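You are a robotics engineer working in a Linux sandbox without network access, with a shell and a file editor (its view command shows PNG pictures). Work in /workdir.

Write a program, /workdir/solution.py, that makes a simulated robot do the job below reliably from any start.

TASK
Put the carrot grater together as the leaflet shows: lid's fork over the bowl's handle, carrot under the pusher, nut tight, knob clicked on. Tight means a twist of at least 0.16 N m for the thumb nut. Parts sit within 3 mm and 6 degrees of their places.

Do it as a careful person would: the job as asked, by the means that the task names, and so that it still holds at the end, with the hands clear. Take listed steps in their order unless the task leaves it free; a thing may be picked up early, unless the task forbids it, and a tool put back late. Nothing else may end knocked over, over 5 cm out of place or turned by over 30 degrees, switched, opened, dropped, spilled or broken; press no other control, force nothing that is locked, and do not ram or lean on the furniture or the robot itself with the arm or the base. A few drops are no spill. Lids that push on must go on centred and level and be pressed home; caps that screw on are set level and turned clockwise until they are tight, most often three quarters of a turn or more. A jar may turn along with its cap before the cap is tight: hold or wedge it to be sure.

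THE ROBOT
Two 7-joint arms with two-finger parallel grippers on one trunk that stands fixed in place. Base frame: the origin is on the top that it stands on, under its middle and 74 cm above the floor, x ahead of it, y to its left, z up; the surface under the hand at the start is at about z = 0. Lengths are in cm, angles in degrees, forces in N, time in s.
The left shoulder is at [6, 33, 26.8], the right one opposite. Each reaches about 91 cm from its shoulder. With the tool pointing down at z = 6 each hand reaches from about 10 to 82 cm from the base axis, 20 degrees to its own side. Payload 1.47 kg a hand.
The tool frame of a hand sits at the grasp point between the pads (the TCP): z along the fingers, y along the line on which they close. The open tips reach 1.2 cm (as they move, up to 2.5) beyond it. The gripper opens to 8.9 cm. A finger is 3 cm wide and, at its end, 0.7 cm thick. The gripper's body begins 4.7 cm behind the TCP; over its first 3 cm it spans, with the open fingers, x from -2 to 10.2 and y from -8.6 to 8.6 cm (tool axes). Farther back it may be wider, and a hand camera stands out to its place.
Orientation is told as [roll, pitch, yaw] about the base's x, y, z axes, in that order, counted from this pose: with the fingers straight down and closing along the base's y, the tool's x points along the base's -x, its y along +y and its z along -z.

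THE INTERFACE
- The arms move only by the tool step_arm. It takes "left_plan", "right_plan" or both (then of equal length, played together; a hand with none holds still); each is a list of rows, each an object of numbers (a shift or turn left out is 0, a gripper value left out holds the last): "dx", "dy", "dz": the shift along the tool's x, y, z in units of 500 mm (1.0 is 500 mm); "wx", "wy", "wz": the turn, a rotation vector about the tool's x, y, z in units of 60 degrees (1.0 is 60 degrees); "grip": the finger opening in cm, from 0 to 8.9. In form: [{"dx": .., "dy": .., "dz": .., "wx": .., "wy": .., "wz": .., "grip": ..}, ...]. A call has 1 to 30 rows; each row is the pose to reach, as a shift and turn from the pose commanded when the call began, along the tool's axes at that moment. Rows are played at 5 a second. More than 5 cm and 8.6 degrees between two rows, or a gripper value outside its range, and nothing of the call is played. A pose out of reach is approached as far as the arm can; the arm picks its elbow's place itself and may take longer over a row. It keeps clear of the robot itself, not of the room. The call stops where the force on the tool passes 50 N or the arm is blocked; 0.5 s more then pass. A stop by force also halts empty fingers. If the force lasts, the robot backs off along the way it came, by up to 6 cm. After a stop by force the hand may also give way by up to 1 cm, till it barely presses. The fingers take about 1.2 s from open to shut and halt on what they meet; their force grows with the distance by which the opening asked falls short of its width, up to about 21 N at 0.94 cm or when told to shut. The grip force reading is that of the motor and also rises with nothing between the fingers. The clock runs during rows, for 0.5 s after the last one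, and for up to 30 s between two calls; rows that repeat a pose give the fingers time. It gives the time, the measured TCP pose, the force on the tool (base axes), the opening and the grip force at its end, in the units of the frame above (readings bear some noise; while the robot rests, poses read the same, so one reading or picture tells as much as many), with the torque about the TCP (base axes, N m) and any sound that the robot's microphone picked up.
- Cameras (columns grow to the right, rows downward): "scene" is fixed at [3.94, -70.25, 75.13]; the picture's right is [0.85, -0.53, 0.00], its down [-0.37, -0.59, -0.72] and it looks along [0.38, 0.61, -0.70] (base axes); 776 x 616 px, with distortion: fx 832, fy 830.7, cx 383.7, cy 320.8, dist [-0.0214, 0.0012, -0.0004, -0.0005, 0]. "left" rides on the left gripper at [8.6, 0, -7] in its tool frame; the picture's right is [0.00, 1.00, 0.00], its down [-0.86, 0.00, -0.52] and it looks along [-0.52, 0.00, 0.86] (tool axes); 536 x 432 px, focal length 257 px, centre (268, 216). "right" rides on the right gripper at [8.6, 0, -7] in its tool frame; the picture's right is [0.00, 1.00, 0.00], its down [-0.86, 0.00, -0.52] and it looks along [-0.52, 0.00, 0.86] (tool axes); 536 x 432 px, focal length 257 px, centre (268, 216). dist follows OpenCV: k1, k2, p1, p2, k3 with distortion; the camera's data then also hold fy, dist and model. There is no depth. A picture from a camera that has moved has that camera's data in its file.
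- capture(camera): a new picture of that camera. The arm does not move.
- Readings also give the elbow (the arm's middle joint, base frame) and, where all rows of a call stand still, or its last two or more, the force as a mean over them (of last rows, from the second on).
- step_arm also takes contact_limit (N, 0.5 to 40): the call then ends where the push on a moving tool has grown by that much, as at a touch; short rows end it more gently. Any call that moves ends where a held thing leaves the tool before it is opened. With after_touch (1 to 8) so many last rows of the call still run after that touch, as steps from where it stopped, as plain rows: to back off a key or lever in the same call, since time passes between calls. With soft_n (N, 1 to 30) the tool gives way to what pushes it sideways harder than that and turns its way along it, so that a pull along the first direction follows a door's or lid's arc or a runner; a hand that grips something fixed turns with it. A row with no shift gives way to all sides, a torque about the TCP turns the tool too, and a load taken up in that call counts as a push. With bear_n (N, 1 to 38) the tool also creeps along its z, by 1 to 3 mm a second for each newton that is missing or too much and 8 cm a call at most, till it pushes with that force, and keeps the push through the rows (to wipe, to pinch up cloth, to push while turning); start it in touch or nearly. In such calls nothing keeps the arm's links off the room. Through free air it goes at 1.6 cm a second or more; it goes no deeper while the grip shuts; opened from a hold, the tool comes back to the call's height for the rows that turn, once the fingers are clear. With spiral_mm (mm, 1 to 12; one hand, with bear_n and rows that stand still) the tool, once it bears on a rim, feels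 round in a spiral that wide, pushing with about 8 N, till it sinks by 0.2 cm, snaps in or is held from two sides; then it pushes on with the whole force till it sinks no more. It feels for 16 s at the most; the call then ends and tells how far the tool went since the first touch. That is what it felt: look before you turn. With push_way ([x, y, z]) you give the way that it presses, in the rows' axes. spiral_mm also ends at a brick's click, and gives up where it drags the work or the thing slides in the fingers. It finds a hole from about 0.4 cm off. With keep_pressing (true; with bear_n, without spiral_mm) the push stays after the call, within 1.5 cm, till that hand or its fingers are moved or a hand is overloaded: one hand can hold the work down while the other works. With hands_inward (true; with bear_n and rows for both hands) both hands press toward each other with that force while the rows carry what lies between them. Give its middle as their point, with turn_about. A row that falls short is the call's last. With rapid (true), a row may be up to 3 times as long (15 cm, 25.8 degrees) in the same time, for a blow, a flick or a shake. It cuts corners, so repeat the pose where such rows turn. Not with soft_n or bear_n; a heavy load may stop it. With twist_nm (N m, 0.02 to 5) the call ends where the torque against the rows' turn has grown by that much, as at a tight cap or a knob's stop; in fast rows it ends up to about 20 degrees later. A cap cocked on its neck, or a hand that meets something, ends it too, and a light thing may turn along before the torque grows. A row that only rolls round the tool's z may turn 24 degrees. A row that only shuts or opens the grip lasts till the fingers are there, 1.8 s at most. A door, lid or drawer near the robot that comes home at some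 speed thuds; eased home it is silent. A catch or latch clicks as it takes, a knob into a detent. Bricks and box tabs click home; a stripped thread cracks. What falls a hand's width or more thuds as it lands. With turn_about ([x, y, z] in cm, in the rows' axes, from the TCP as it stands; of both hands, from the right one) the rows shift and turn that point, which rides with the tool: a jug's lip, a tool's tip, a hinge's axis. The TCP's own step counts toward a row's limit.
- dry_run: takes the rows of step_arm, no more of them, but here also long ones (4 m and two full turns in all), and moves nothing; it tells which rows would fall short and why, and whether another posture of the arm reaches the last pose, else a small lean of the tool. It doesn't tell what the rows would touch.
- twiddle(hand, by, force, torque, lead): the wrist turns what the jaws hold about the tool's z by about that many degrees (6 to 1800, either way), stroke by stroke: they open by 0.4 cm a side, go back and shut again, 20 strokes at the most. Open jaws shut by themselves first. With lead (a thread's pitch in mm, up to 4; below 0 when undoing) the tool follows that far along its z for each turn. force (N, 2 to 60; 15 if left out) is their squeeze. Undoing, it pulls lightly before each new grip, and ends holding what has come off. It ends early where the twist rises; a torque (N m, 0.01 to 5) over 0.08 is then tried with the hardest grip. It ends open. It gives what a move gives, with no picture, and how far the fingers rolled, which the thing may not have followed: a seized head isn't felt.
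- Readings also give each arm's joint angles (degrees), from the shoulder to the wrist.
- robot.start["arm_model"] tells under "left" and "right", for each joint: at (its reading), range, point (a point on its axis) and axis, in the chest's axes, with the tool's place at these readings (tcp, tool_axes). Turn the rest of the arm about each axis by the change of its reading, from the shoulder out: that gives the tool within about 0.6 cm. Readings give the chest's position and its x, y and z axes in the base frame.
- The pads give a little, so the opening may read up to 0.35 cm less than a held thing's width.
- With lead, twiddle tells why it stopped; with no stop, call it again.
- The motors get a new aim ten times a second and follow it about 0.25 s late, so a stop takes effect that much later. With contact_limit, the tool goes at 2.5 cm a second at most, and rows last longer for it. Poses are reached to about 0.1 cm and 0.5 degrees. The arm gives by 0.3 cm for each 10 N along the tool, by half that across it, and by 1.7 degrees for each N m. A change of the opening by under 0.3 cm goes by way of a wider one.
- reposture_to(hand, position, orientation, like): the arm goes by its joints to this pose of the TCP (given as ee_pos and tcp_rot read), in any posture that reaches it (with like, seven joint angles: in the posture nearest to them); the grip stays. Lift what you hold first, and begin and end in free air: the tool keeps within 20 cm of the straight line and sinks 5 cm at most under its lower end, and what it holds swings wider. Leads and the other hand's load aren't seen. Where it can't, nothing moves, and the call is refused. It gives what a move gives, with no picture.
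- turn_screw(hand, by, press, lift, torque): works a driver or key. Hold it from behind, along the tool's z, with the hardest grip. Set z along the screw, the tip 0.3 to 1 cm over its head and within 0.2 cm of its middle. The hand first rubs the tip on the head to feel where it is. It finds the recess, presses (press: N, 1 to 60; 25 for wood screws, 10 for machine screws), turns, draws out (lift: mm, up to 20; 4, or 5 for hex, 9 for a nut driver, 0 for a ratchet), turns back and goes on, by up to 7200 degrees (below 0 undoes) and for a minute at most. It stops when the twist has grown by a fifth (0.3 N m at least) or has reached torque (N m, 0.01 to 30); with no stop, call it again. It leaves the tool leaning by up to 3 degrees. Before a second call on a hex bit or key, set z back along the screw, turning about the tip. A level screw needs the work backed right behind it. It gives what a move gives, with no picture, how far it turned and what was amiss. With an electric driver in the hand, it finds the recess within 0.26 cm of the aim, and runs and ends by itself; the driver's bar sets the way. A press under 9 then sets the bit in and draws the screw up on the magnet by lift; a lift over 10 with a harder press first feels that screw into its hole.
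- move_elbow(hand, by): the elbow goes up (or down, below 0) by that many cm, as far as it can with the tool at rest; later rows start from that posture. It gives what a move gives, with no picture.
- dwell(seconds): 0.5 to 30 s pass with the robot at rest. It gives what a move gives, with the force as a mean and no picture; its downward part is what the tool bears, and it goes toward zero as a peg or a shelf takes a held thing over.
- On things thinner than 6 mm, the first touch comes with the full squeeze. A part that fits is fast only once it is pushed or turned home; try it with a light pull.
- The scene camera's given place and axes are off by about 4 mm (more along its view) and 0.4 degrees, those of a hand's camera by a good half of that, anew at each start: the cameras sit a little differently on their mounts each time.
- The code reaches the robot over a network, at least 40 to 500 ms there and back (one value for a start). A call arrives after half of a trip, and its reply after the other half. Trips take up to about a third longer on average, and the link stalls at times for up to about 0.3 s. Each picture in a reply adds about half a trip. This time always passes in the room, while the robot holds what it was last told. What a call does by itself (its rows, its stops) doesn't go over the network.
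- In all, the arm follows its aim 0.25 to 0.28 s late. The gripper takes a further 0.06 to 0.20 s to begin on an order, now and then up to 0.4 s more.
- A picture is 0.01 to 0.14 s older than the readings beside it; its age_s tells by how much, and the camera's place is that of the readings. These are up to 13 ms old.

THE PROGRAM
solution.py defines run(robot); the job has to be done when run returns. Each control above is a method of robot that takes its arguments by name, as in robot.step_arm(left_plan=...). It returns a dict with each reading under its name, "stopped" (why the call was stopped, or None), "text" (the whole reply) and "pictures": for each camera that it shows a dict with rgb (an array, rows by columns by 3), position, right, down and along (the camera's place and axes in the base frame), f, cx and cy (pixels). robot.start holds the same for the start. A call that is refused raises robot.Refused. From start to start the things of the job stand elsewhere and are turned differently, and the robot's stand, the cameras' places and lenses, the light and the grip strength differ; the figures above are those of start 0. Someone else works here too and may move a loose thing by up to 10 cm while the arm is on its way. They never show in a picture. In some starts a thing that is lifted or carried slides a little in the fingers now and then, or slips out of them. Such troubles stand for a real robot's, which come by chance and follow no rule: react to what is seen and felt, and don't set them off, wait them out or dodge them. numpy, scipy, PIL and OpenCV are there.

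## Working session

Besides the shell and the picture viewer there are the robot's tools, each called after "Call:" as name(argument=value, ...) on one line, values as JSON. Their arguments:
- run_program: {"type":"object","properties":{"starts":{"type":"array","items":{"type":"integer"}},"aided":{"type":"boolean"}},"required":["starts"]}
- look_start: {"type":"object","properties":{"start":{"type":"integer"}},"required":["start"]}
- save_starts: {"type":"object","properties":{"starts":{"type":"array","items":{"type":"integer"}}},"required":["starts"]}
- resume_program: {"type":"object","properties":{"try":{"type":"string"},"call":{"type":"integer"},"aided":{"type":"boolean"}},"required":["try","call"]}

Start 0 reads:
time: 0.0
left_ee_pos: [40.67, 43.63, 31.67]
left_tcp_rot: [0.0, 0.0, 0.0]
left_wrist_force: [0.5, 0.2, -0.6]
left_torque: [-0.01, 0.0, -0.01]
left_grip_width: 8.9
left_gripper_force: 0.1
left_joint angles: [-41.3, -24.3, 19.7, 124.5, 8.1, 78.7, 155.2]
left_elbow: [1.41, 26.51, 55.68]
right_ee_pos: [38.94, -4.28, 29.56]
right_tcp_rot: [0.0, 0.0, 0.0]
right_wrist_force: [-0.5, 0.8, 0.0]
right_torque: [0.0, 0.02, -0.01]
right_grip_width: 8.9
right_gripper_force: 0.1
right_joint angles: [36.8, -8.2, 4.0, 114.6, 0.6, 73.5, -139.4]
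right_elbow: [6.72, -32.16, 56.77]
chest position: [-0.0, -0.0, 26.8]
chest axes: [[1.0, 0.0004, 0.0], [-0.0004, 1.0, 0.0], [0.0, 0.0, 1.0]]
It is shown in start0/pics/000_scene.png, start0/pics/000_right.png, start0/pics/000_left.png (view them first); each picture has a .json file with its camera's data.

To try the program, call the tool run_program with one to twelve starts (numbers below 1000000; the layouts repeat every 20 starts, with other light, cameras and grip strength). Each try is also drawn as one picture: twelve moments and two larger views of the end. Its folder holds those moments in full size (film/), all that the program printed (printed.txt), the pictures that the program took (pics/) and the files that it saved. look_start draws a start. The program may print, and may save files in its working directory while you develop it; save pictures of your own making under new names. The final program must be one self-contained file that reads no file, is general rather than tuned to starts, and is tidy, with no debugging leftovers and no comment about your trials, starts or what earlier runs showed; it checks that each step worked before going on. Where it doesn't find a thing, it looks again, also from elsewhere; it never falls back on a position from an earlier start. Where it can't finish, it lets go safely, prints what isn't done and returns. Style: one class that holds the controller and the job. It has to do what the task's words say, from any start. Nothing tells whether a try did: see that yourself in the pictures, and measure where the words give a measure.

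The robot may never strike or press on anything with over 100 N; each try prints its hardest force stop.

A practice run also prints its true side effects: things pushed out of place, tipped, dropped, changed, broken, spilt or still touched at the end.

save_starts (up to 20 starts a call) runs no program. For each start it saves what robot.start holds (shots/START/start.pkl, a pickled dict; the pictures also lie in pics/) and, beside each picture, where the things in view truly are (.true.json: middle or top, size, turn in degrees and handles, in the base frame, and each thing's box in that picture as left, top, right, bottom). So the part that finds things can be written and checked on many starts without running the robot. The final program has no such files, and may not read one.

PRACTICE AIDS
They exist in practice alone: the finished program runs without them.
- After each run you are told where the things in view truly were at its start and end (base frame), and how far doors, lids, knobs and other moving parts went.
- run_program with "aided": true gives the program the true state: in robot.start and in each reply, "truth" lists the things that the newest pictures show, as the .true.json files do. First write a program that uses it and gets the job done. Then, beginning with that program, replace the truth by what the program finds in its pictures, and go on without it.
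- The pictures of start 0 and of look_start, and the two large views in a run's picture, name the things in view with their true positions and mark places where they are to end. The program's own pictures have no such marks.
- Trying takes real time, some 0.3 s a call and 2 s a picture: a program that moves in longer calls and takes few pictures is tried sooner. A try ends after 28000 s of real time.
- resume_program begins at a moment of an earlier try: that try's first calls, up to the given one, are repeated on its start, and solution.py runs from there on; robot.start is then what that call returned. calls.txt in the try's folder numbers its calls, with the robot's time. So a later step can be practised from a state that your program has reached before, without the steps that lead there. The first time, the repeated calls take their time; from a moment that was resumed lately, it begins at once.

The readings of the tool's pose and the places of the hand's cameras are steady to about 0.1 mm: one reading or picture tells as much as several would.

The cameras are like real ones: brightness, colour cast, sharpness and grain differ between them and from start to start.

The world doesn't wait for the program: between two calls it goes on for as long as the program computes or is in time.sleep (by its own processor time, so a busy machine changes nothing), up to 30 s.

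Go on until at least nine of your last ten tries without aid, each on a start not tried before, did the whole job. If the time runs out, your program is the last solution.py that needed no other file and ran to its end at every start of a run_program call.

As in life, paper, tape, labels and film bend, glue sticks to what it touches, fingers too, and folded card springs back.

```bash
cd /workdir; ls -laR . | head -50; cat start0/pics/*.json; nproc; free -g; python3 -V; pip list 2>/dev/null
```

```text
.:
total 16
drwxr-xr-x  4 agent agent 4096 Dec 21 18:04 .
drwxr-xr-x 22 root  root  4096 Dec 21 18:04 ..
drwxr-xr-x  2 agent agent 4096 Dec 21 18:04 pics
drwxr-xr-x  3 agent agent 4096 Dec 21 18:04 start0

./pics:
total 8
drwxr-xr-x 2 agent agent 4096 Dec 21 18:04 .
drwxr-xr-x 4 agent agent 4096 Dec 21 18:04 ..

./start0:
total 12
drwxr-xr-x 3 agent agent 4096 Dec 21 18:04 .
drwxr-xr-x 4 agent agent 4096 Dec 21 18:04 ..
drwxr-xr-x 2 agent agent 4096 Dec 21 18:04 pics

./start0/pics:
total 1180
drwxr-xr-x 2 agent agent   4096 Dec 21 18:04 .
drwxr-xr-x 3 agent agent   4096 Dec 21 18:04 ..
-rw-r--r-- 1 agent agent    192 Jan  1  1970 000_left.json
-rw-r--r-- 1 agent agent 285938 Jan  1  1970 000_left.png
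-rw-r--r-- 1 agent agent    193 Jan  1  1970 000_right.json
-rw-r--r-- 1 agent agent 303968 Jan  1  1970 000_right.png
-rw-r--r-- 1 agent agent    275 Jan  1  1970 000_scene.json
-rw-r--r-- 1 agent agent 593918 Jan  1  1970 000_scene.png
{"position": [32.17, 43.62, 38.77], "right": [0.001, 1.0, 0.0001], "down": [0.8557, -0.0009, 0.5175], "along": [0.5175, -0.0004, -0.8557], "f": 257.3, "cx": 268.0, "cy": 216.0, "age_s": 0.053}{"position": [30.28, -4.25, 36.54], "right": [0.0008, 1.0, 0.0001], "down": [0.8556, -0.0007, 0.5176], "along": [0.5176, -0.0003, -0.8556], "f": 257.3, "cx": 268.0, "cy": 216.0, "age_s": 0.026}{"position": [3.94, -70.25, 75.13], "right": [0.8476, -0.5307, 0.0], "down": [-0.3693, -0.5898, -0.7182], "along": [0.3811, 0.6087, -0.6959], "f": 832.0, "cx": 383.7, "cy": 320.8, "fy": 830.7, "dist": [-0.0214, 0.0012, -0.0004, -0.0005, 0], "model": "radial", "age_s": 0.026}2
               total        used        free      shared  buff/cache   available
Mem:               3           0           3           0           0           3
Swap:              0           0           0
Python 3.13.15
```

View /workdir/start0/pics/000_scene.png

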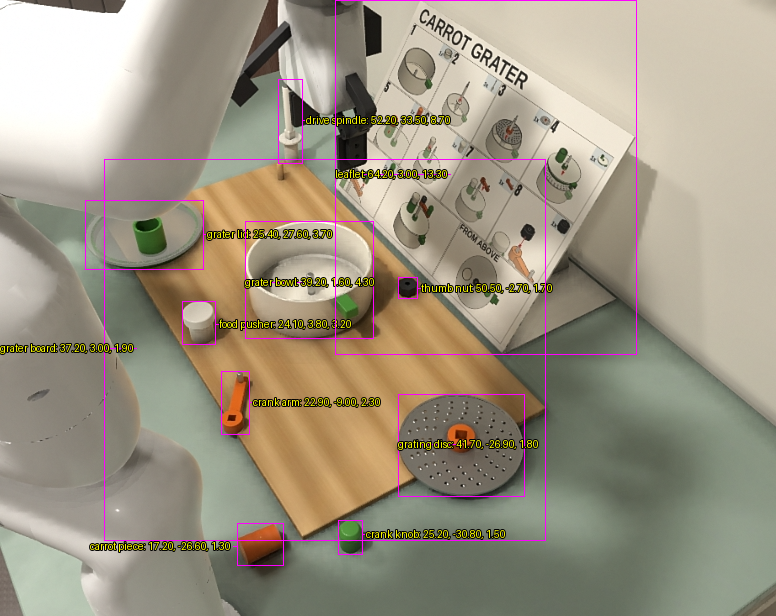

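View /workdir/start0/pics/000_right.png

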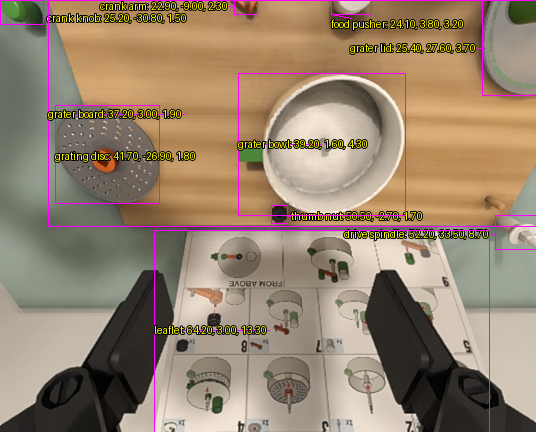

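View /workdir/start0/pics/000_left.png

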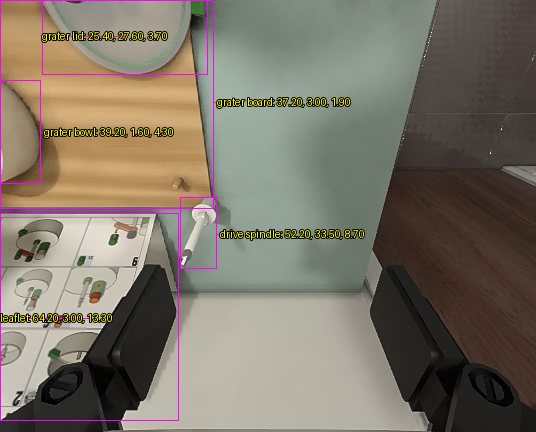

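Call:
save_starts(starts=[0,1,2,3,4,5,6,7,8,9,10,11,12,13,14,15,16,17,18,19])

```text
shots/0: start.pkl, pics/000_scene.true.json, pics/000_right.true.json, pics/000_left.true.json
shots/1: start.pkl, pics/000_scene.true.json, pics/000_right.true.json, pics/000_left.true.json
shots/2: start.pkl, pics/000_scene.true.json, pics/000_right.true.json, pics/000_left.true.json
shots/3: start.pkl, pics/000_scene.true.json, pics/000_right.true.json, pics/000_left.true.json
shots/4: start.pkl, pics/000_scene.true.json, pics/000_right.true.json, pics/000_left.true.json
shots/5: start.pkl, pics/000_scene.true.json, pics/000_right.true.json, pics/000_left.true.json
shots/6: start.pkl, pics/000_scene.true.json, pics/000_right.true.json, pics/000_left.true.json
shots/7: start.pkl, pics/000_scene.true.json, pics/000_right.true.json, pics/000_left.true.json
shots/8: start.pkl, pics/000_scene.true.json, pics/000_right.true.json, pics/000_left.true.json
shots/9: start.pkl, pics/000_scene.true.json, pics/000_right.true.json, pics/000_left.true.json
shots/10: start.pkl, pics/000_scene.true.json, pics/000_right.true.json, pics/000_left.true.json
shots/11: start.pkl, pics/000_scene.true.json, pics/000_right.true.json, pics/000_left.true.json
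shots/12: start.pkl, pics/000_scene.true.json, pics/000_right.true.json, pics/000_left.true.json
shots/13: start.pkl, pics/000_scene.true.json, pics/000_right.true.json, pics/000_left.true.json
shots/14: start.pkl, pics/000_scene.true.json, pics/000_right.true.json, pics/000_left.true.json
shots/15: start.pkl, pics/000_scene.true.json, pics/000_right.true.json, pics/000_left.true.json
shots/16: start.pkl, pics/000_scene.true.json, pics/000_right.true.json, pics/000_left.true.json
shots/17: start.pkl, pics/000_scene.true.json, pics/000_right.true.json, pics/000_left.true.json
shots/18: start.pkl, pics/000_scene.true.json, pics/000_right.true.json, pics/000_left.true.json
shots/19: start.pkl, pics/000_scene.true.json, pics/000_right.true.json, pics/000_left.true.json
```

Call:
look_start(start=1)

```text
time: 0.0
left_ee_pos: [37.43, 35.88, 33.96]
left_tcp_rot: [0.0, 0.0, 0.0]
left_wrist_force: [0.3, -1.7, 0.1]
left_torque: [0.0, 0.0, 0.0]
left_grip_width: 8.89
left_gripper_force: 0.0
left_joint angles: [-42.8, -36.6, 26.4, 127.0, 15.4, 86.8, 158.0]
left_elbow: [-2.53, 21.94, 53.06]
right_ee_pos: [49.52, -4.93, 36.42]
right_tcp_rot: [0.0, 0.0, 0.0]
right_wrist_force: [0.5, 0.5, -0.2]
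right_torque: [-0.01, -0.01, 0.03]
right_grip_width: 8.86
right_gripper_force: 0.1
right_joint angles: [11.7, 9.4, 23.9, 84.1, -3.8, 87.4, -144.5]
right_elbow: [14.98, -29.08, 55.22]
chest position: [0.0, 0.02, 26.81]
chest axes: [[1.0, 0.0004, 0.0], [-0.0004, 1.0, 0.0], [0.0, 0.0, 1.0]]
pictures: runs/002_start1/pics/000_scene.png, runs/002_start1/pics/000_right.png, runs/002_start1/pics/000_left.png
```

```bash
cd /workdir; ls -R shots/0; cat shots/0/pics/000_scene.true.json; echo; python3 -c "
import pickle
d=pickle.load(open('shots/0/start.pkl','rb'))
for k,v in d.items():
    if k=='pictures':
        for c,p in v.items(): print(c,{a:(b if a!='rgb' else b.shape) for a,b in p.items()})
    else: print(k,repr(v))
"; python3 -c "import cv2,scipy,numpy,PIL;print(cv2.__version__,scipy.__version__,numpy.__version__,PIL.__version__)"; python3 -c "import matplotlib" ; python3 -c "import torch"; which gcc g++
```

```text
shots/0:
pics
start.pkl

shots/0/pics:
000_left.json
000_left.png
000_left.true.json
000_right.json
000_right.png
000_right.true.json
000_scene.json
000_scene.png
000_scene.true.json
{"time_s": 0.0, "things": [{"name": "drive spindle", "centre": [52.2, 33.5, 8.7], "size": [3.6, 3.6, 15.4], "yaw": 103.0, "tilt": 0, "foot_top_z": [1.0, 16.4], "box": [278, 79, 302, 163]}, {"name": "grating disc", "centre": [41.7, -26.9, 1.8], "size": [13.9, 13.9, 1.5], "yaw": -39.0, "tilt": 0, "foot_top_z": [1.0, 2.5], "box": [398, 394, 524, 496]}, {"name": "grater lid", "centre": [25.4, 27.6, 3.7], "size": [17.8, 16.4, 5.4], "yaw": 84.0, "tilt": 0, "foot_top_z": [1.0, 6.4], "box": [85, 200, 203, 269]}, {"name": "carrot piece", "centre": [17.2, -26.6, 1.3], "size": [2.8, 2.8, 3.8], "yaw": 88.0, "tilt": 88, "foot_top_z": [-0.4, 3.0], "box": [237, 523, 283, 565]}, {"name": "food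 pusher", "centre": [24.1, 3.8, 3.2], "size": [3.8, 3.8, 4.4], "yaw": -155.0, "tilt": 0, "foot_top_z": [1.0, 5.4], "box": [182, 301, 215, 344]}, {"name": "crank arm", "centre": [22.9, -9.0, 2.3], "size": [7.9, 2.4, 2.6], "yaw": 55.0, "tilt": 0, "foot_top_z": [1.0, 3.6], "box": [221, 371, 249, 434]}, {"name": "thumb nut", "centre": [50.5, -2.7, 1.7], "size": [2.6, 2.6, 1.4], "yaw": 158.0, "tilt": 0, "foot_top_z": [1.0, 2.4], "box": [398, 277, 417, 298]}, {"name": "crank knob", "centre": [25.2, -30.8, 1.5], "size": [2.4, 2.4, 3.0], "yaw": 59.0, "tilt": 0, "foot_top_z": [0.0, 3.0], "box": [338, 520, 362, 554]}, {"name": "grater bowl", "centre": [39.2, 1.6, 4.3], "size": [18.8, 16.1, 6.6], "yaw": -90.0, "tilt": 0, "foot_top_z": [1.0, 7.6], "box": [245, 221, 373, 338]}, {"name": "grater board", "centre": [37.2, 3.0, 1.9], "size": [62.0, 32.0, 3.8], "yaw": -90.0, "tilt": 0, "foot_top_z": [0.0, 3.8], "box": [104, 159, 545, 540]}, {"name": "leaflet", "centre": [64.2, 3.0, 13.3], "size": [42.0, 19.3, 26.5], "yaw": -90.0, "tilt": 0, "foot_top_z": [0.0, 26.5], "box": [335, 0, 636, 354]}]}
stopped None
text 'time: 0.0\nleft_ee_pos: [40.67, 43.63, 31.67]\nleft_tcp_rot: [0.0, 0.0, 0.0]\nleft_wrist_force: [0.5, 0.2, -0.6]\nleft_torque: [-0.01, 0.0, -0.01]\nleft_grip_width: 8.9\nleft_gripper_force: 0.1\nleft_joint angles: [-41.3, -24.3, 19.7, 124.5, 8.1, 78.7, 155.2]\nleft_elbow: [1.41, 26.51, 55.68]\nright_ee_pos: [38.94, -4.28, 29.56]\nright_tcp_rot: [0.0, 0.0, 0.0]\nright_wrist_force: [-0.5, 0.8, 0.0]\nright_torque: [0.0, 0.02, -0.01]\nright_grip_width: 8.9\nright_gripper_force: 0.1\nright_joint angles: [36.8, -8.2, 4.0, 114.6, 0.6, 73.5, -139.4]\nright_elbow: [6.72, -32.16, 56.77]\nchest position: [-0.0, -0.0, 26.8]\nchest axes: [[1.0, 0.0004, 0.0], [-0.0004, 1.0, 0.0], [0.0, 0.0, 1.0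]]'
time 0.0
left_ee_pos [40.67, 43.63, 31.67]
left_tcp_rot [0.0, 0.0, 0.0]
left_wrist_force [0.5, 0.2, -0.6]
left_torque [-0.01, 0.0, -0.01]
left_grip_width 8.9
left_gripper_force 0.1
left_joint angles [-41.3, -24.3, 19.7, 124.5, 8.1, 78.7, 155.2]
left_elbow [1.41, 26.51, 55.68]
right_ee_pos [38.94, -4.28, 29.56]
right_tcp_rot [0.0, 0.0, 0.0]
right_wrist_force [-0.5, 0.8, 0.0]
right_torque [0.0, 0.02, -0.01]
right_grip_width 8.9
right_gripper_force 0.1
right_joint angles [36.8, -8.2, 4.0, 114.6, 0.6, 73.5, -139.4]
right_elbow [6.72, -32.16, 56.77]
chest position [-0.0, -0.0, 26.8]
chest axes [[1.0, 0.0004, 0.0], [-0.0004, 1.0, 0.0], [0.0, 0.0, 1.0]]
scene {'position': array([  3.94, -70.25,  75.13]), 'right': array([ 0.8476, -0.5307,  0.    ]), 'down': array([-0.3693, -0.5898, -0.7182]), 'along': array([ 0.3811,  0.6087, -0.6959]), 'f': 832.0, 'cx': 383.7, 'cy': 320.8, 'fy': 830.7, 'dist': array([-0.0214,  0.0012, -0.0004, -0.0005,  0.    ]), 'model': 'radial', 'age_s': 0.026, 'rgb': (616, 776, 3)}
right {'position': array([30.28, -4.25, 36.54]), 'right': array([8.e-04, 1.e+00, 1.e-04]), 'down': array([ 8.556e-01, -7.000e-04,  5.176e-01]), 'along': array([ 5.176e-01, -3.000e-04, -8.556e-01]), 'f': 257.3, 'cx': 268.0, 'cy': 216.0, 'age_s': 0.026, 'rgb': (432, 536, 3)}
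left {'position': array([32.17, 43.62, 38.77]), 'right': array([1.e-03, 1.e+00, 1.e-04]), 'down': array([ 0.8557, -0.0009,  0.5175]), 'along': array([ 5.175e-01, -4.000e-04, -8.557e-01]), 'f': 257.3, 'cx': 268.0, 'cy': 216.0, 'age_s': 0.053, 'rgb': (432, 536, 3)}
arm_model {'left': {'at': [-41.29, -24.32, 19.68, 124.48, 8.13, 78.69, 155.17], 'range': [[-175.0, 175.0], [-116.0, 118.0], [-175.0, 175.0], [-3.0, 181.0], [-175.0, 175.0], [-95.0, 178.0], [-175.0, 175.0]], 'point': [[6.0, 33.0, 0.0], [6.0, 33.0, 0.0], [-3.07, 25.04, 26.7], [1.48, 26.68, 28.74], [33.78, 40.43, 29.54], [33.78, 40.43, 29.54], [40.68, 43.62, 19.85]], 'axis': [[0.0, 0.0, -1.0], [-0.6598, 0.7514, 0.0], [0.3095, 0.2718, -0.9112], [-0.3908, 0.91, 0.1387], [-0.8898, -0.412, 0.1961], [-0.4202, 0.9074, -0.0001], [-0.0001, 0.0, 1.0]], 'slides': [False, False, False, False, False, False, False], 'tcp': [40.68, 43.62, 4.87], 'tool_axes': [[-1.0, -0.0004, -0.0001], [-0.0004, 1.0, 0.0], [0.0001, 0.0, -1.0]]}, 'right': {'at': [36.82, -8.17, 3.98, 114.65, 0.59, 73.49, -139.43], 'range': [[-175.0, 175.0], [-116.0, 118.0], [-175.0, 175.0], [-3.0, 181.0], [-175.0, 175.0], [-95.0, 178.0], [-175.0, 175.0]], 'point': [[6.0, -33.0, 0.0], [6.0, -33.0, 0.0], [2.67, -35.49, 29.01], [6.6, -32.1, 29.75], [33.15, -9.23, 27.45], [33.15, -9.23, 27.45], [38.93, -4.29, 17.75]], 'axis': [[0.0, 0.0, 1.0], [-0.5993, 0.8005, 0.0], [-0.1137, -0.0851, 0.9899], [-0.6529, 0.7574, -0.0099], [0.7281, 0.6239, -0.284], [-0.6507, 0.7593, 0.0], [0.0001, 0.0001, -1.0]], 'slides': [False, False, False, False, False, False, False], 'tcp': [38.93, -4.29, 2.77], 'tool_axes': [[-1.0, -0.0004, -0.0001], [-0.0004, 1.0, 0.0001], [0.0001, 0.0001, -1.0]]}}
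4.12.0 1.16.1 2.3.5 12.3.0Traceback (most recent call last):
  File "<string>", line 1, in <module>
    import matplotlib
ModuleNotFoundError: No module named 'matplotlib'
Traceback (most recent call last):
  File "<string>", line 1, in <module>
    import torch
ModuleNotFoundError: No module named 'torch'
which: no gcc in (/usr/local/sbin:/usr/local/bin:/usr/sbin:/usr/bin:/sbin:/bin)
which: no g++ in (/usr/local/sbin:/usr/local/bin:/usr/sbin:/usr/bin:/sbin:/bin)
```

View /workdir/runs/002_start1/pics/000_scene.png

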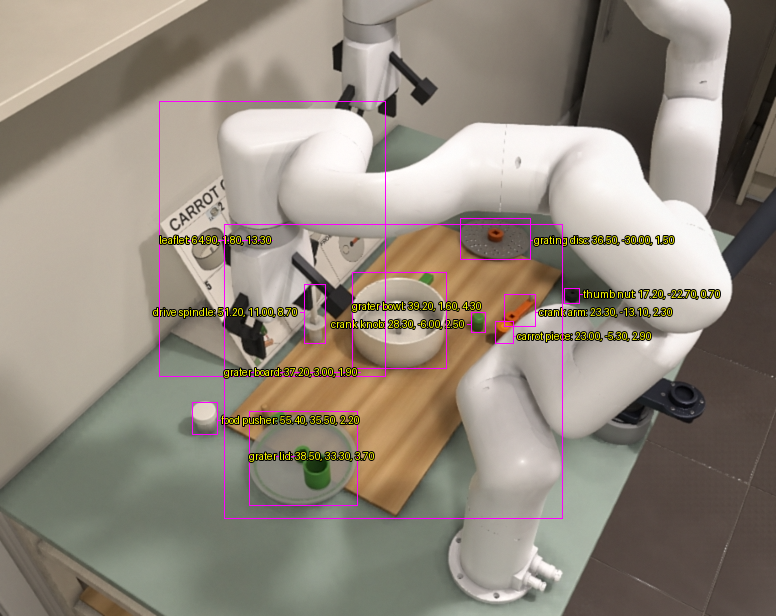

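```bash
cd /workdir; mkdir -p dev; cat > dev/overview.py <<'E'
import pickle, json, numpy as np, cv2
rows=[]
for s in range(20):
    d=pickle.load(open(f'shots/{s}/start.pkl','rb'))
    th={}
    for c in ('scene','left','right'):
        for t in json.load(open(f'shots/{s}/pics/000_{c}.true.json'))['things']: th[t['name']]=t
    p=d['pictures']['scene']
    print(s,'cam',p['position'],p['f'],p['rgb'].shape,'L',d['left_ee_pos'],'R',d['right_ee_pos'],d['chest position'],d['pictures']['left']['f'],d['pictures']['left']['rgb'].shape,d['pictures']['right']['f'], d['arm_model']['left']['point'][0])
    for n in sorted(th):
        t=th[n]; print('    ',n.ljust(14),t['centre'],t['size'],t['yaw'],t['tilt'],t['foot_top_z'],{k:v for k,v in t.items() if k not in('name','centre','size','yaw','tilt','foot_top_z','box')})
    rows.append(cv2.resize(p['rgb'],(485,385)))
for k in range(2):
    im=np.vstack([np.hstack(rows[k*12+i*4:k*12+i*4+4]) for i in range(3 if k==0 else 2)])
    cv2.imwrite(f'dev/over{k}.png',im[:,:,::-1])
E
python3 dev/overview.py
```

```text
0 cam [  3.94 -70.25  75.13] 832.0 (616, 776, 3) L [40.67, 43.63, 31.67] R [38.94, -4.28, 29.56] [-0.0, -0.0, 26.8] 257.3 (432, 536, 3) 257.3 [6.0, 33.0, 0.0]
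     carrot piece   [17.2, -26.6, 1.3] [2.8, 2.8, 3.8] 88.0 88 [-0.4, 3.0] {}
     crank arm      [22.9, -9.0, 2.3] [7.9, 2.4, 2.6] 55.0 0 [1.0, 3.6] {}
     crank knob     [25.2, -30.8, 1.5] [2.4, 2.4, 3.0] 59.0 0 [0.0, 3.0] {}
     drive spindle  [52.2, 33.5, 8.7] [3.6, 3.6, 15.4] 103.0 0 [1.0, 16.4] {}
     food pusher    [24.1, 3.8, 3.2] [3.8, 3.8, 4.4] -155.0 0 [1.0, 5.4] {}
     grater board   [37.2, 3.0, 1.9] [62.0, 32.0, 3.8] -90.0 0 [0.0, 3.8] {}
     grater bowl    [39.2, 1.6, 4.3] [18.8, 16.1, 6.6] -90.0 0 [1.0, 7.6] {}
     grater lid     [25.4, 27.6, 3.7] [17.8, 16.4, 5.4] 84.0 0 [1.0, 6.4] {}
     grating disc   [41.7, -26.9, 1.8] [13.9, 13.9, 1.5] -39.0 0 [1.0, 2.5] {}
     leaflet        [64.2, 3.0, 13.3] [42.0, 19.3, 26.5] -90.0 0 [0.0, 26.5] {}
     thumb nut      [50.5, -2.7, 1.7] [2.6, 2.6, 1.4] 158.0 0 [1.0, 2.4] {}
1 cam [-10.6   90.28 106.99] 832.0 (616, 776, 3) L [37.43, 35.88, 33.96] R [49.52, -4.93, 36.42] [0.0, 0.02, 26.81] 257.3 (432, 536, 3) 257.3 [6.0, 33.0, 0.0]
     carrot piece   [23.0, -5.3, 2.9] [2.8, 2.8, 3.8] 38.0 0 [1.0, 4.8] {}
     crank arm      [23.3, -13.1, 2.3] [7.9, 2.4, 2.6] -100.0 0 [1.0, 3.6] {}
     crank knob     [28.3, -6.0, 2.5] [2.4, 2.4, 3.0] -113.0 0 [1.0, 4.0] {}
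     drive spindle  [51.2, 11.0, 8.7] [3.6, 3.6, 15.4] 2.0 0 [1.0, 16.4] {}
     food pusher    [55.4, 35.5, 2.2] [3.8, 3.8, 4.4] -99.0 0 [0.0, 4.4] {}
     grater board   [37.2, 3.0, 1.9] [62.0, 32.0, 3.8] -90.0 0 [0.0, 3.8] {}
     grater bowl    [39.2, 1.6, 4.3] [18.8, 16.1, 6.6] -90.0 0 [1.0, 7.6] {}
     grater lid     [38.5, 33.3, 3.7] [17.8, 16.4, 5.4] -26.0 0 [1.0, 6.4] {}
     grating disc   [36.5, -30.0, 1.5] [13.9, 13.9, 1.5] 78.0 7 [-0.2, 3.2] {}
     leaflet        [64.9, 1.8, 13.3] [42.0, 19.3, 26.5] -90.0 0 [0.0, 26.5] {}
     thumb nut      [17.2, -22.7, 0.7] [2.6, 2.6, 1.4] -166.0 0 [0.0, 1.4] {}
2 cam [ -6.42 -77.95  66.67] 769.7 (616, 776, 3) L [41.39, 20.72, 30.78] R [38.23, -8.43, 36.4] [-0.0, -0.0, 26.79] 257.3 (432, 536, 3) 257.3 [6.0, 33.0, 0.0]
     carrot piece   [16.2, -32.2, 1.9] [2.8, 2.8, 3.8] 121.0 0 [0.0, 3.8] {}
     crank arm      [25.1, -13.5, 2.3] [7.9, 2.4, 2.6] -134.0 0 [1.0, 3.6] {}
     crank knob     [21.9, -40.8, 2.5] [2.4, 2.4, 3.0] -85.0 0 [1.0, 4.0] {}
     drive spindle  [57.3, 16.3, 7.7] [3.6, 3.6, 15.4] 97.0 0 [0.0, 15.4] {}
     food pusher    [48.5, 18.9, 3.2] [3.8, 3.8, 4.4] -99.0 0 [1.0, 5.4] {}
     grater board   [37.2, -12.0, 1.9] [62.0, 32.0, 3.8] -90.0 0 [0.0, 3.8] {}
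     grater bowl    [39.2, -13.4, 4.3] [18.8, 16.1, 6.6] -90.0 0 [1.0, 7.6] {}
     grater lid     [25.7, 13.1, 3.7] [17.8, 16.4, 5.4] -63.0 0 [1.0, 6.4] {}
     grating disc   [35.1, -36.3, 1.8] [13.9, 13.9, 1.5] -56.0 0 [1.0, 2.5] {}
     leaflet        [64.2, -12.0, 13.3] [42.0, 19.3, 26.5] -90.0 0 [0.0, 26.5] {}
     thumb nut      [18.3, -18.4, 0.7] [2.6, 2.6, 1.4] 43.0 0 [0.0, 1.4] {}
3 cam [-18.98  48.01  75.35] 783.8 (616, 776, 3) L [36.1, 33.09, 34.59] R [46.21, -2.68, 28.1] [-0.0, 0.0, 26.79] 257.3 (432, 536, 3) 257.3 [6.0, 33.0, 0.0]
     carrot piece   [17.4, -30.2, 1.3] [2.8, 2.8, 3.8] 100.0 88 [-0.4, 3.0] {}
     crank arm      [15.3, -12.0, 1.3] [7.9, 2.4, 2.6] -23.0 0 [0.0, 2.6] {}
     crank knob     [24.4, -35.3, 1.5] [2.4, 2.4, 3.0] -168.0 0 [0.0, 3.0] {}
     drive spindle  [51.4, 31.1, 7.7] [3.6, 3.6, 15.4] -13.0 0 [0.0, 15.4] {}
     food pusher    [55.6, 24.6, 2.2] [3.8, 3.8, 4.4] -179.0 0 [0.0, 4.4] {}
     grater board   [37.2, -2.0, 1.9] [62.0, 32.0, 3.8] -90.0 0 [0.0, 3.8] {}
     grater bowl    [39.2, -3.4, 4.3] [18.8, 16.1, 6.6] -90.0 0 [1.0, 7.6] {}
     grater lid     [29.2, 21.6, 3.7] [17.8, 16.4, 5.4] -107.0 0 [1.0, 6.4] {}
     grating disc   [44.2, -30.2, 1.8] [13.9, 13.9, 1.5] -18.0 0 [1.0, 2.5] {}
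     leaflet        [64.2, -2.0, 13.3] [42.0, 19.3, 26.5] -90.0 0 [0.0, 26.5] {}
     thumb nut      [33.8, -17.8, 1.7] [2.6, 2.6, 1.4] 154.0 0 [1.0, 2.4] {}
4 cam [  5.32  21.88 113.1 ] 832.0 (616, 776, 3) L [46.24, 47.87, 32.61] R [50.48, 3.02, 27.35] [0.02, 0.01, 26.8] 257.3 (432, 536, 3) 257.3 [6.0, 33.0, 0.0]
     carrot piece   [13.5, 5.8, 1.9] [2.8, 2.8, 3.8] 43.0 0 [0.0, 3.8] {}
     crank arm      [22.6, 0.8, 2.3] [7.9, 2.4, 2.6] 73.0 0 [1.0, 3.6] {}
     crank knob     [28.5, 1.0, 2.5] [2.4, 2.4, 3.0] 86.0 0 [1.0, 4.0] {}
     drive spindle  [41.4, 28.9, 8.7] [3.6, 3.6, 15.4] -134.0 0 [1.0, 16.4] {}
     food pusher    [42.6, 21.8, 3.2] [3.8, 3.8, 4.4] 60.0 0 [1.0, 5.4] {}
     grater board   [37.2, 3.0, 1.9] [62.0, 32.0, 3.8] -90.0 0 [0.0, 3.8] {}
     grater bowl    [39.2, 1.6, 4.3] [18.8, 16.1, 6.6] -90.0 0 [1.0, 7.6] {}
     grater lid     [26.3, 28.4, 3.7] [17.8, 16.4, 5.4] -166.0 0 [1.0, 6.4] {}
     grating disc   [29.6, -28.4, 1.7] [13.9, 13.9, 1.5] -28.0 8 [-0.3, 3.8] {}
     leaflet        [64.2, 3.0, 13.3] [42.0, 19.3, 26.5] -90.0 0 [0.0, 26.5] {}
     thumb nut      [12.2, -6.4, 0.7] [2.6, 2.6, 1.4] -95.0 0 [0.0, 1.4] {}
5 cam [  1.81 -96.52  65.69] 792.6 (616, 776, 3) L [37.66, 10.7, 34.17] R [34.66, -18.25, 33.03] [-0.0, 0.01, 26.79] 257.3 (432, 536, 3) 257.3 [6.0, 33.0, 0.0]
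     carrot piece   [28.6, -52.3, 1.9] [2.8, 2.8, 3.8] 65.0 0 [0.0, 3.8] {}
     crank arm      [14.4, -25.1, 1.3] [7.9, 2.4, 2.6] -47.0 0 [0.0, 2.6] {}
     crank knob     [18.3, -41.6, 1.5] [2.4, 2.4, 3.0] 110.0 0 [0.0, 3.0] {}
     drive spindle  [44.3, 13.6, 8.7] [3.6, 3.6, 15.4] 88.0 0 [1.0, 16.4] {}
     food pusher    [46.9, -3.8, 3.2] [3.8, 3.8, 4.4] -153.0 0 [1.0, 5.4] {}
     grater board   [37.2, -17.0, 1.9] [62.0, 32.0, 3.8] -90.0 0 [0.0, 3.8] {}
     grater bowl    [39.2, -18.4, 4.3] [18.8, 16.1, 6.6] -90.0 0 [1.0, 7.6] {}
     grater lid     [26.6, 3.6, 3.7] [17.8, 16.4, 5.4] -19.0 0 [1.0, 6.4] {}
     grating disc   [49.6, -47.9, 1.8] [13.9, 13.9, 1.5] 85.0 0 [1.0, 2.5] {}
     leaflet        [64.2, -17.0, 13.3] [42.0, 19.3, 26.5] -90.0 0 [0.0, 26.5] {}
     thumb nut      [27.4, -20.6, 1.7] [2.6, 2.6, 1.4] -11.0 0 [1.0, 2.4] {}
6 cam [-1.35 39.31 91.52] 826.8 (616, 776, 3) L [39.02, 24.93, 32.33] R [45.13, -10.26, 28.37] [-0.0, -0.0, 26.79] 257.3 (432, 536, 3) 257.3 [6.0, 33.0, 0.0]
     carrot piece   [24.4, -35.1, 2.9] [2.8, 2.8, 3.8] -162.0 0 [1.0, 4.8] {}
     crank arm      [11.7, -21.9, 1.3] [7.9, 2.4, 2.6] -149.0 0 [0.0, 2.6] {}
     crank knob     [19.5, -7.3, 1.1] [2.4, 2.4, 3.0] 80.0 87 [-0.4, 2.7] {}
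     drive spindle  [52.1, 22.5, 8.7] [3.6, 3.6, 15.4] -18.0 0 [1.0, 16.4] {}
     food pusher    [47.1, 8.6, 3.2] [3.8, 3.8, 4.4] -38.0 0 [1.0, 5.4] {}
     grater board   [37.2, -7.0, 1.9] [62.0, 32.0, 3.8] -90.0 0 [0.0, 3.8] {}
     grater bowl    [39.2, -8.4, 4.3] [18.8, 16.1, 6.6] -90.0 0 [1.0, 7.6] {}
     grater lid     [26.8, 15.7, 3.7] [17.8, 16.4, 5.4] 22.0 0 [1.0, 6.4] {}
     grating disc   [44.7, -29.5, 1.8] [13.9, 13.9, 1.5] -70.0 0 [1.0, 2.5] {}
     leaflet        [64.2, -7.0, 13.3] [42.0, 19.3, 26.5] -90.0 0 [0.0, 26.5] {}
     thumb nut      [32.1, -24.2, 1.7] [2.6, 2.6, 1.4] 71.0 0 [1.0, 2.4] {}
7 cam [ 5.87 71.64 67.98] 832.0 (616, 776, 3) L [44.69, 12.04, 28.32] R [35.11, -17.3, 32.66] [-0.0, 0.01, 26.78] 257.3 (432, 536, 3) 257.3 [6.0, 33.0, 0.0]
     carrot piece   [18.1, -37.7, 1.3] [2.8, 2.8, 3.8] -85.0 88 [-0.7, 3.3] {}
     crank arm      [17.2, -28.9, 1.3] [7.9, 2.4, 2.6] -82.0 0 [0.0, 2.6] {}
     crank knob     [19.5, -45.1, 1.5] [2.4, 2.4, 3.0] -49.0 0 [0.0, 3.0] {}
     drive spindle  [51.6, 26.8, 1.3] [3.6, 3.6, 15.4] -126.0 98 [-1.7, 4.3] {}
     food pusher    [46.3, -4.5, 3.2] [3.8, 3.8, 4.4] 90.0 0 [1.0, 5.4] {}
     grater board   [37.2, -17.0, 1.9] [62.0, 32.0, 3.8] -90.0 0 [0.0, 3.8] {}
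     grater bowl    [39.2, -18.4, 4.3] [18.8, 16.1, 6.6] -90.0 0 [1.0, 7.6] {}
     grater lid     [31.2, 11.8, 3.7] [17.8, 16.4, 5.4] -82.0 0 [1.0, 6.4] {}
     grating disc   [30.3, -49.1, 1.6] [13.9, 13.9, 1.5] 85.0 7 [-0.1, 3.3] {}
     leaflet        [64.5, -18.2, 13.3] [42.0, 19.3, 26.5] -89.0 0 [0.0, 26.5] {}
     thumb nut      [23.9, -23.5, 1.7] [2.6, 2.6, 1.4] 24.0 0 [1.0, 2.4] {}
8 cam [ -7.04  -9.62 110.92] 743.1 (616, 776, 3) L [36.93, 38.45, 31.32] R [49.58, -4.56, 35.7] [-0.02, -0.02, 26.82] 257.3 (432, 536, 3) 257.3 [6.0, 33.0, 0.0]
     carrot piece   [7.7, -9.2, 1.9] [2.8, 2.8, 3.8] -90.0 0 [0.0, 3.8] {}
     crank arm      [13.0, -24.7, 1.3] [7.9, 2.4, 2.6] 100.0 0 [0.0, 2.6] {}
     crank knob     [23.5, -13.1, 2.5] [2.4, 2.4, 3.0] 1.0 0 [1.0, 4.0] {}
     drive spindle  [50.4, 34.5, 7.7] [3.6, 3.6, 15.4] 171.0 0 [0.0, 15.4] {}
     food pusher    [31.4, 17.2, 3.2] [3.8, 3.8, 4.4] 122.0 0 [1.0, 5.4] {}
     grater board   [32.2, 3.0, 1.9] [62.0, 32.0, 3.8] -90.0 0 [0.0, 3.8] {}
     grater bowl    [34.2, 1.6, 4.3] [18.8, 16.1, 6.6] -90.0 0 [1.0, 7.6] {}
     grater lid     [30.7, 35.7, 3.5] [17.8, 16.4, 5.4] 116.0 6 [-0.3, 7.4] {}
     grating disc   [39.2, -36.7, 0.8] [13.9, 13.9, 1.5] 129.0 0 [0.0, 1.5] {}
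     leaflet        [58.6, -6.0, 81.3] [42.0, 19.3, 26.5] -90.0 0 [68.0, 94.5] {}
     thumb nut      [46.7, -14.0, 1.7] [2.6, 2.6, 1.4] 6.0 0 [1.0, 2.4] {}
9 cam [ -6.89  -6.81 104.  ] 790.1 (616, 776, 3) L [38.45, 7.38, 36.59] R [39.55, -24.03, 30.83] [0.01, 0.01, 26.8] 257.3 (432, 536, 3) 257.3 [6.0, 33.0, 0.0]
     crank arm      [41.4, -52.7, 1.3] [7.9, 2.4, 2.6] 150.0 0 [0.0, 2.6] {}
     crank knob     [19.0, -35.5, 1.5] [2.4, 2.4, 3.0] 137.0 0 [0.0, 3.0] {}
     drive spindle  [54.1, 14.7, 7.7] [3.6, 3.6, 15.4] 73.0 0 [0.0, 15.4] {}
     food pusher    [23.0, -18.0, 3.2] [3.8, 3.8, 4.4] -33.0 0 [1.0, 5.4] {}
     grater board   [37.2, -17.0, 1.9] [62.0, 32.0, 3.8] -90.0 0 [0.0, 3.8] {}
     grater bowl    [39.2, -18.4, 4.3] [18.8, 16.1, 6.6] -90.0 0 [1.0, 7.6] {}
     grater lid     [27.0, 8.5, 3.7] [17.8, 16.4, 5.4] -59.0 0 [1.0, 6.4] {}
     grating disc   [43.7, -36.7, 1.8] [13.9, 13.9, 1.5] 3.0 0 [1.0, 2.5] {}
     leaflet        [64.8, -18.0, 13.3] [42.0, 19.3, 26.5] -90.0 0 [0.0, 26.5] {}
     thumb nut      [18.7, -27.6, 0.7] [2.6, 2.6, 1.4] 155.0 0 [0.0, 1.4] {}
10 cam [ -5.59 -19.53 105.61] 780.1 (616, 776, 3) L [37.2, 12.17, 32.9] R [38.69, -25.39, 34.16] [-0.0, -0.0, 26.78] 257.3 (432, 536, 3) 257.3 [6.0, 33.0, 0.0]
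     carrot piece   [20.6, -51.0, 1.9] [2.8, 2.8, 3.8] -22.0 0 [0.0, 3.8] {}
     crank arm      [28.9, -40.8, 2.3] [7.9, 2.4, 2.6] -50.0 0 [1.0, 3.6] {}
     drive spindle  [49.7, 11.4, 8.7] [3.6, 3.6, 15.4] 51.0 0 [1.0, 16.4] {}
     food pusher    [28.7, -4.6, 3.2] [3.8, 3.8, 4.4] 27.0 0 [1.0, 5.4] {}
     grater board   [37.2, -17.0, 1.9] [62.0, 32.0, 3.8] -90.0 0 [0.0, 3.8] {}
     grater bowl    [39.2, -18.4, 4.3] [18.8, 16.1, 6.6] -90.0 0 [1.0, 7.6] {}
     grater lid     [30.4, 10.2, 3.7] [17.8, 16.4, 5.4] 15.0 0 [1.0, 6.4] {}
     grating disc   [44.9, -43.9, 1.8] [13.9, 13.9, 1.5] 13.0 0 [1.0, 2.5] {}
     leaflet        [64.6, -17.0, 13.3] [42.0, 19.3, 26.5] -90.0 0 [0.0, 26.5] {}
     thumb nut      [26.0, -15.8, 1.7] [2.6, 2.6, 1.4] 133.0 0 [1.0, 2.4] {}
11 cam [  6.44 -78.38  79.15] 730.0 (616, 776, 3) L [36.21, 28.81, 32.51] R [45.69, -7.45, 27.26] [-0.0, 0.0, 26.82] 257.3 (432, 536, 3) 257.3 [6.0, 33.0, 0.0]
     carrot piece   [21.7, -13.5, 2.9] [2.8, 2.8, 3.8] -160.0 0 [1.0, 4.8] {}
     crank arm      [22.4, 0.3, 2.3] [7.9, 2.4, 2.6] -45.0 0 [1.0, 3.6] {}
     crank knob     [22.9, -29.0, 2.5] [2.4, 2.4, 3.0] 57.0 0 [1.0, 4.0] {}
     drive spindle  [49.3, 41.2, 1.3] [3.6, 3.6, 15.4] 40.0 98 [-1.8, 4.4] {}
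     food pusher    [50.9, 22.9, 3.2] [3.8, 3.8, 4.4] 81.0 0 [1.0, 5.4] {}
     grater board   [37.2, -2.0, 1.9] [62.0, 32.0, 3.8] -90.0 0 [0.0, 3.8] {}
     grater bowl    [39.2, -3.4, 4.3] [18.8, 16.1, 6.6] -90.0 0 [1.0, 7.6] {}
     grater lid     [35.5, 23.7, 3.7] [17.8, 16.4, 5.4] -174.0 0 [1.0, 6.4] {}
     grating disc   [45.8, -34.1, 1.6] [13.9, 13.9, 1.5] -82.0 7 [-0.1, 3.4] {}
     leaflet        [64.9, -0.3, 13.3] [42.0, 19.3, 26.5] -89.0 0 [0.0, 26.5] {}
     thumb nut      [13.7, -10.9, 0.7] [2.6, 2.6, 1.4] -164.0 0 [0.0, 1.4] {}
12 cam [  -4.07 -100.34   98.28] 832.0 (616, 776, 3) L [42.21, 18.91, 29.83] R [38.07, -9.16, 30.68] [-0.02, -0.02, 26.81] 257.3 (432, 536, 3) 257.3 [6.0, 33.0, 0.0]
     carrot piece   [51.4, -11.3, 2.9] [2.8, 2.8, 3.8] -73.0 0 [1.0, 4.8] {}
     crank arm      [12.9, -22.8, 1.3] [7.9, 2.4, 2.6] -45.0 0 [0.0, 2.6] {}
     crank knob     [24.1, -25.0, 2.5] [2.4, 2.4, 3.0] -129.0 0 [1.0, 4.0] {}
     drive spindle  [23.6, 6.1, 8.7] [3.6, 3.6, 15.4] -100.0 0 [1.0, 16.4] {}
     food pusher    [24.7, -0.4, 3.2] [3.8, 3.8, 4.4] 61.0 0 [1.0, 5.4] {}
     grater board   [37.2, -2.0, 1.9] [62.0, 32.0, 3.8] -90.0 0 [0.0, 3.8] {}
     grater bowl    [39.2, -3.4, 4.3] [18.8, 16.1, 6.6] -90.0 0 [1.0, 7.6] {}
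     grater lid     [28.8, 26.2, 3.7] [17.8, 16.4, 5.4] -128.0 0 [1.0, 6.4] {}
     grating disc   [31.8, -37.9, 1.3] [13.9, 13.9, 1.5] 23.0 5 [-0.2, 2.9] {}
     leaflet        [64.8, -3.3, 13.3] [42.0, 19.3, 26.5] -91.0 0 [0.0, 26.5] {}
     thumb nut      [28.3, -19.9, 1.7] [2.6, 2.6, 1.4] -91.0 0 [1.0, 2.4] {}
13 cam [-10.    22.05  87.72] 726.1 (616, 776, 3) L [35.18, 17.22, 32.84] R [41.91, -19.62, 27.25] [0.02, -0.0, 26.8] 257.3 (432, 536, 3) 257.3 [6.0, 33.0, 0.0]
     carrot piece   [30.6, -52.1, 1.3] [2.8, 2.8, 3.8] -2.0 88 [-0.7, 3.3] {}
     crank arm      [23.4, -32.4, 2.3] [7.9, 2.4, 2.6] -49.0 0 [1.0, 3.6] {}
     crank knob     [24.5, -46.9, 2.5] [2.4, 2.4, 3.0] -64.0 0 [1.0, 4.0] {}
     drive spindle  [50.7, 4.6, 8.7] [3.6, 3.6, 15.4] -140.0 0 [1.0, 16.4] {}
     food pusher    [58.1, 9.6, 2.2] [3.8, 3.8, 4.4] -176.0 0 [0.0, 4.4] {}
     grater board   [37.2, -17.0, 1.9] [62.0, 32.0, 3.8] -90.0 0 [0.0, 3.8] {}
     grater bowl    [39.2, -18.4, 4.3] [18.8, 16.1, 6.6] -90.0 0 [1.0, 7.6] {}
     grater lid     [24.0, 5.8, 3.7] [17.8, 16.4, 5.4] -12.0 0 [1.0, 6.4] {}
     grating disc   [43.2, -41.2, 1.8] [13.9, 13.9, 1.5] -28.0 0 [1.0, 2.5] {}
     leaflet        [65.0, -19.6, 13.3] [42.0, 19.3, 26.5] -90.0 0 [0.0, 26.5] {}
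     thumb nut      [26.4, -8.1, 1.7] [2.6, 2.6, 1.4] -156.0 0 [1.0, 2.4] {}
14 cam [ -2.18 -14.81 105.4 ] 570.9 (616, 776, 3) L [34.22, 31.2, 36.23] R [46.29, -0.15, 36.26] [-0.01, 0.02, 26.82] 257.3 (432, 536, 3) 257.3 [6.0, 33.0, 0.0]
     carrot piece   [17.4, 2.7, 1.3] [2.8, 2.8, 3.8] 93.0 88 [-0.4, 3.0] {}
     crank arm      [24.1, -12.7, 2.3] [7.9, 2.4, 2.6] -17.0 0 [1.0, 3.6] {}
     crank knob     [17.6, -7.3, 1.5] [2.4, 2.4, 3.0] 149.0 0 [0.0, 3.0] {}
     drive spindle  [55.6, 38.3, 7.7] [3.6, 3.6, 15.4] 167.0 0 [0.0, 15.4] {}
     food pusher    [47.6, 21.4, 3.2] [3.8, 3.8, 4.4] 104.0 0 [1.0, 5.4] {}
     grater board   [37.2, 8.0, 1.9] [62.0, 32.0, 3.8] -90.0 0 [0.0, 3.8] {}
     grater bowl    [39.2, 6.6, 4.3] [18.8, 16.1, 6.6] -90.0 0 [1.0, 7.6] {}
     grater lid     [28.2, 34.0, 3.7] [17.8, 16.4, 5.4] 132.0 0 [1.0, 6.4] {}
     grating disc   [42.0, -25.9, 1.5] [13.9, 13.9, 1.5] 48.0 6 [-0.3, 3.2] {}
     leaflet        [63.6, -1.0, 81.3] [42.0, 19.3, 26.5] -90.0 0 [68.0, 94.5] {}
     thumb nut      [27.9, -19.5, 1.7] [2.6, 2.6, 1.4] 106.0 0 [1.0, 2.4] {}
15 cam [-19.21   1.64 140.31] 832.0 (616, 776, 3) L [45.61, 47.33, 34.61] R [46.23, -1.81, 26.41] [-0.02, -0.0, 26.8] 257.3 (432, 536, 3) 257.3 [6.0, 33.0, 0.0]
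     carrot piece   [22.7, -4.5, 2.9] [2.8, 2.8, 3.8] -166.0 0 [1.0, 4.8] {}
     crank arm      [22.9, -27.7, 2.3] [7.9, 2.4, 2.6] -80.0 0 [1.0, 3.6] {}
     crank knob     [19.7, -18.1, 1.5] [2.4, 2.4, 3.0] -171.0 0 [0.0, 3.0] {}Traceback (most recent call last):
  File "/workdir/dev/overview.py", line 11, in <module>
    t=th[n]; print('    ',n.ljust(14),t['centre'],t['size'],t['yaw'],t['tilt'],t['foot_top_z'],{k:v for k,v in t.items() if k not in('name','centre','size','yaw','tilt','foot_top_z','box')})
                                                  ~^^^^^^^^
KeyError: 'size'
```

View /workdir/dev/over0.png

```text
The path /workdir/dev/over0.png does not exist. Please provide a valid path.
```

View /workdir/dev/over1.png

```text
The path /workdir/dev/over1.png does not exist. Please provide a valid path.
```

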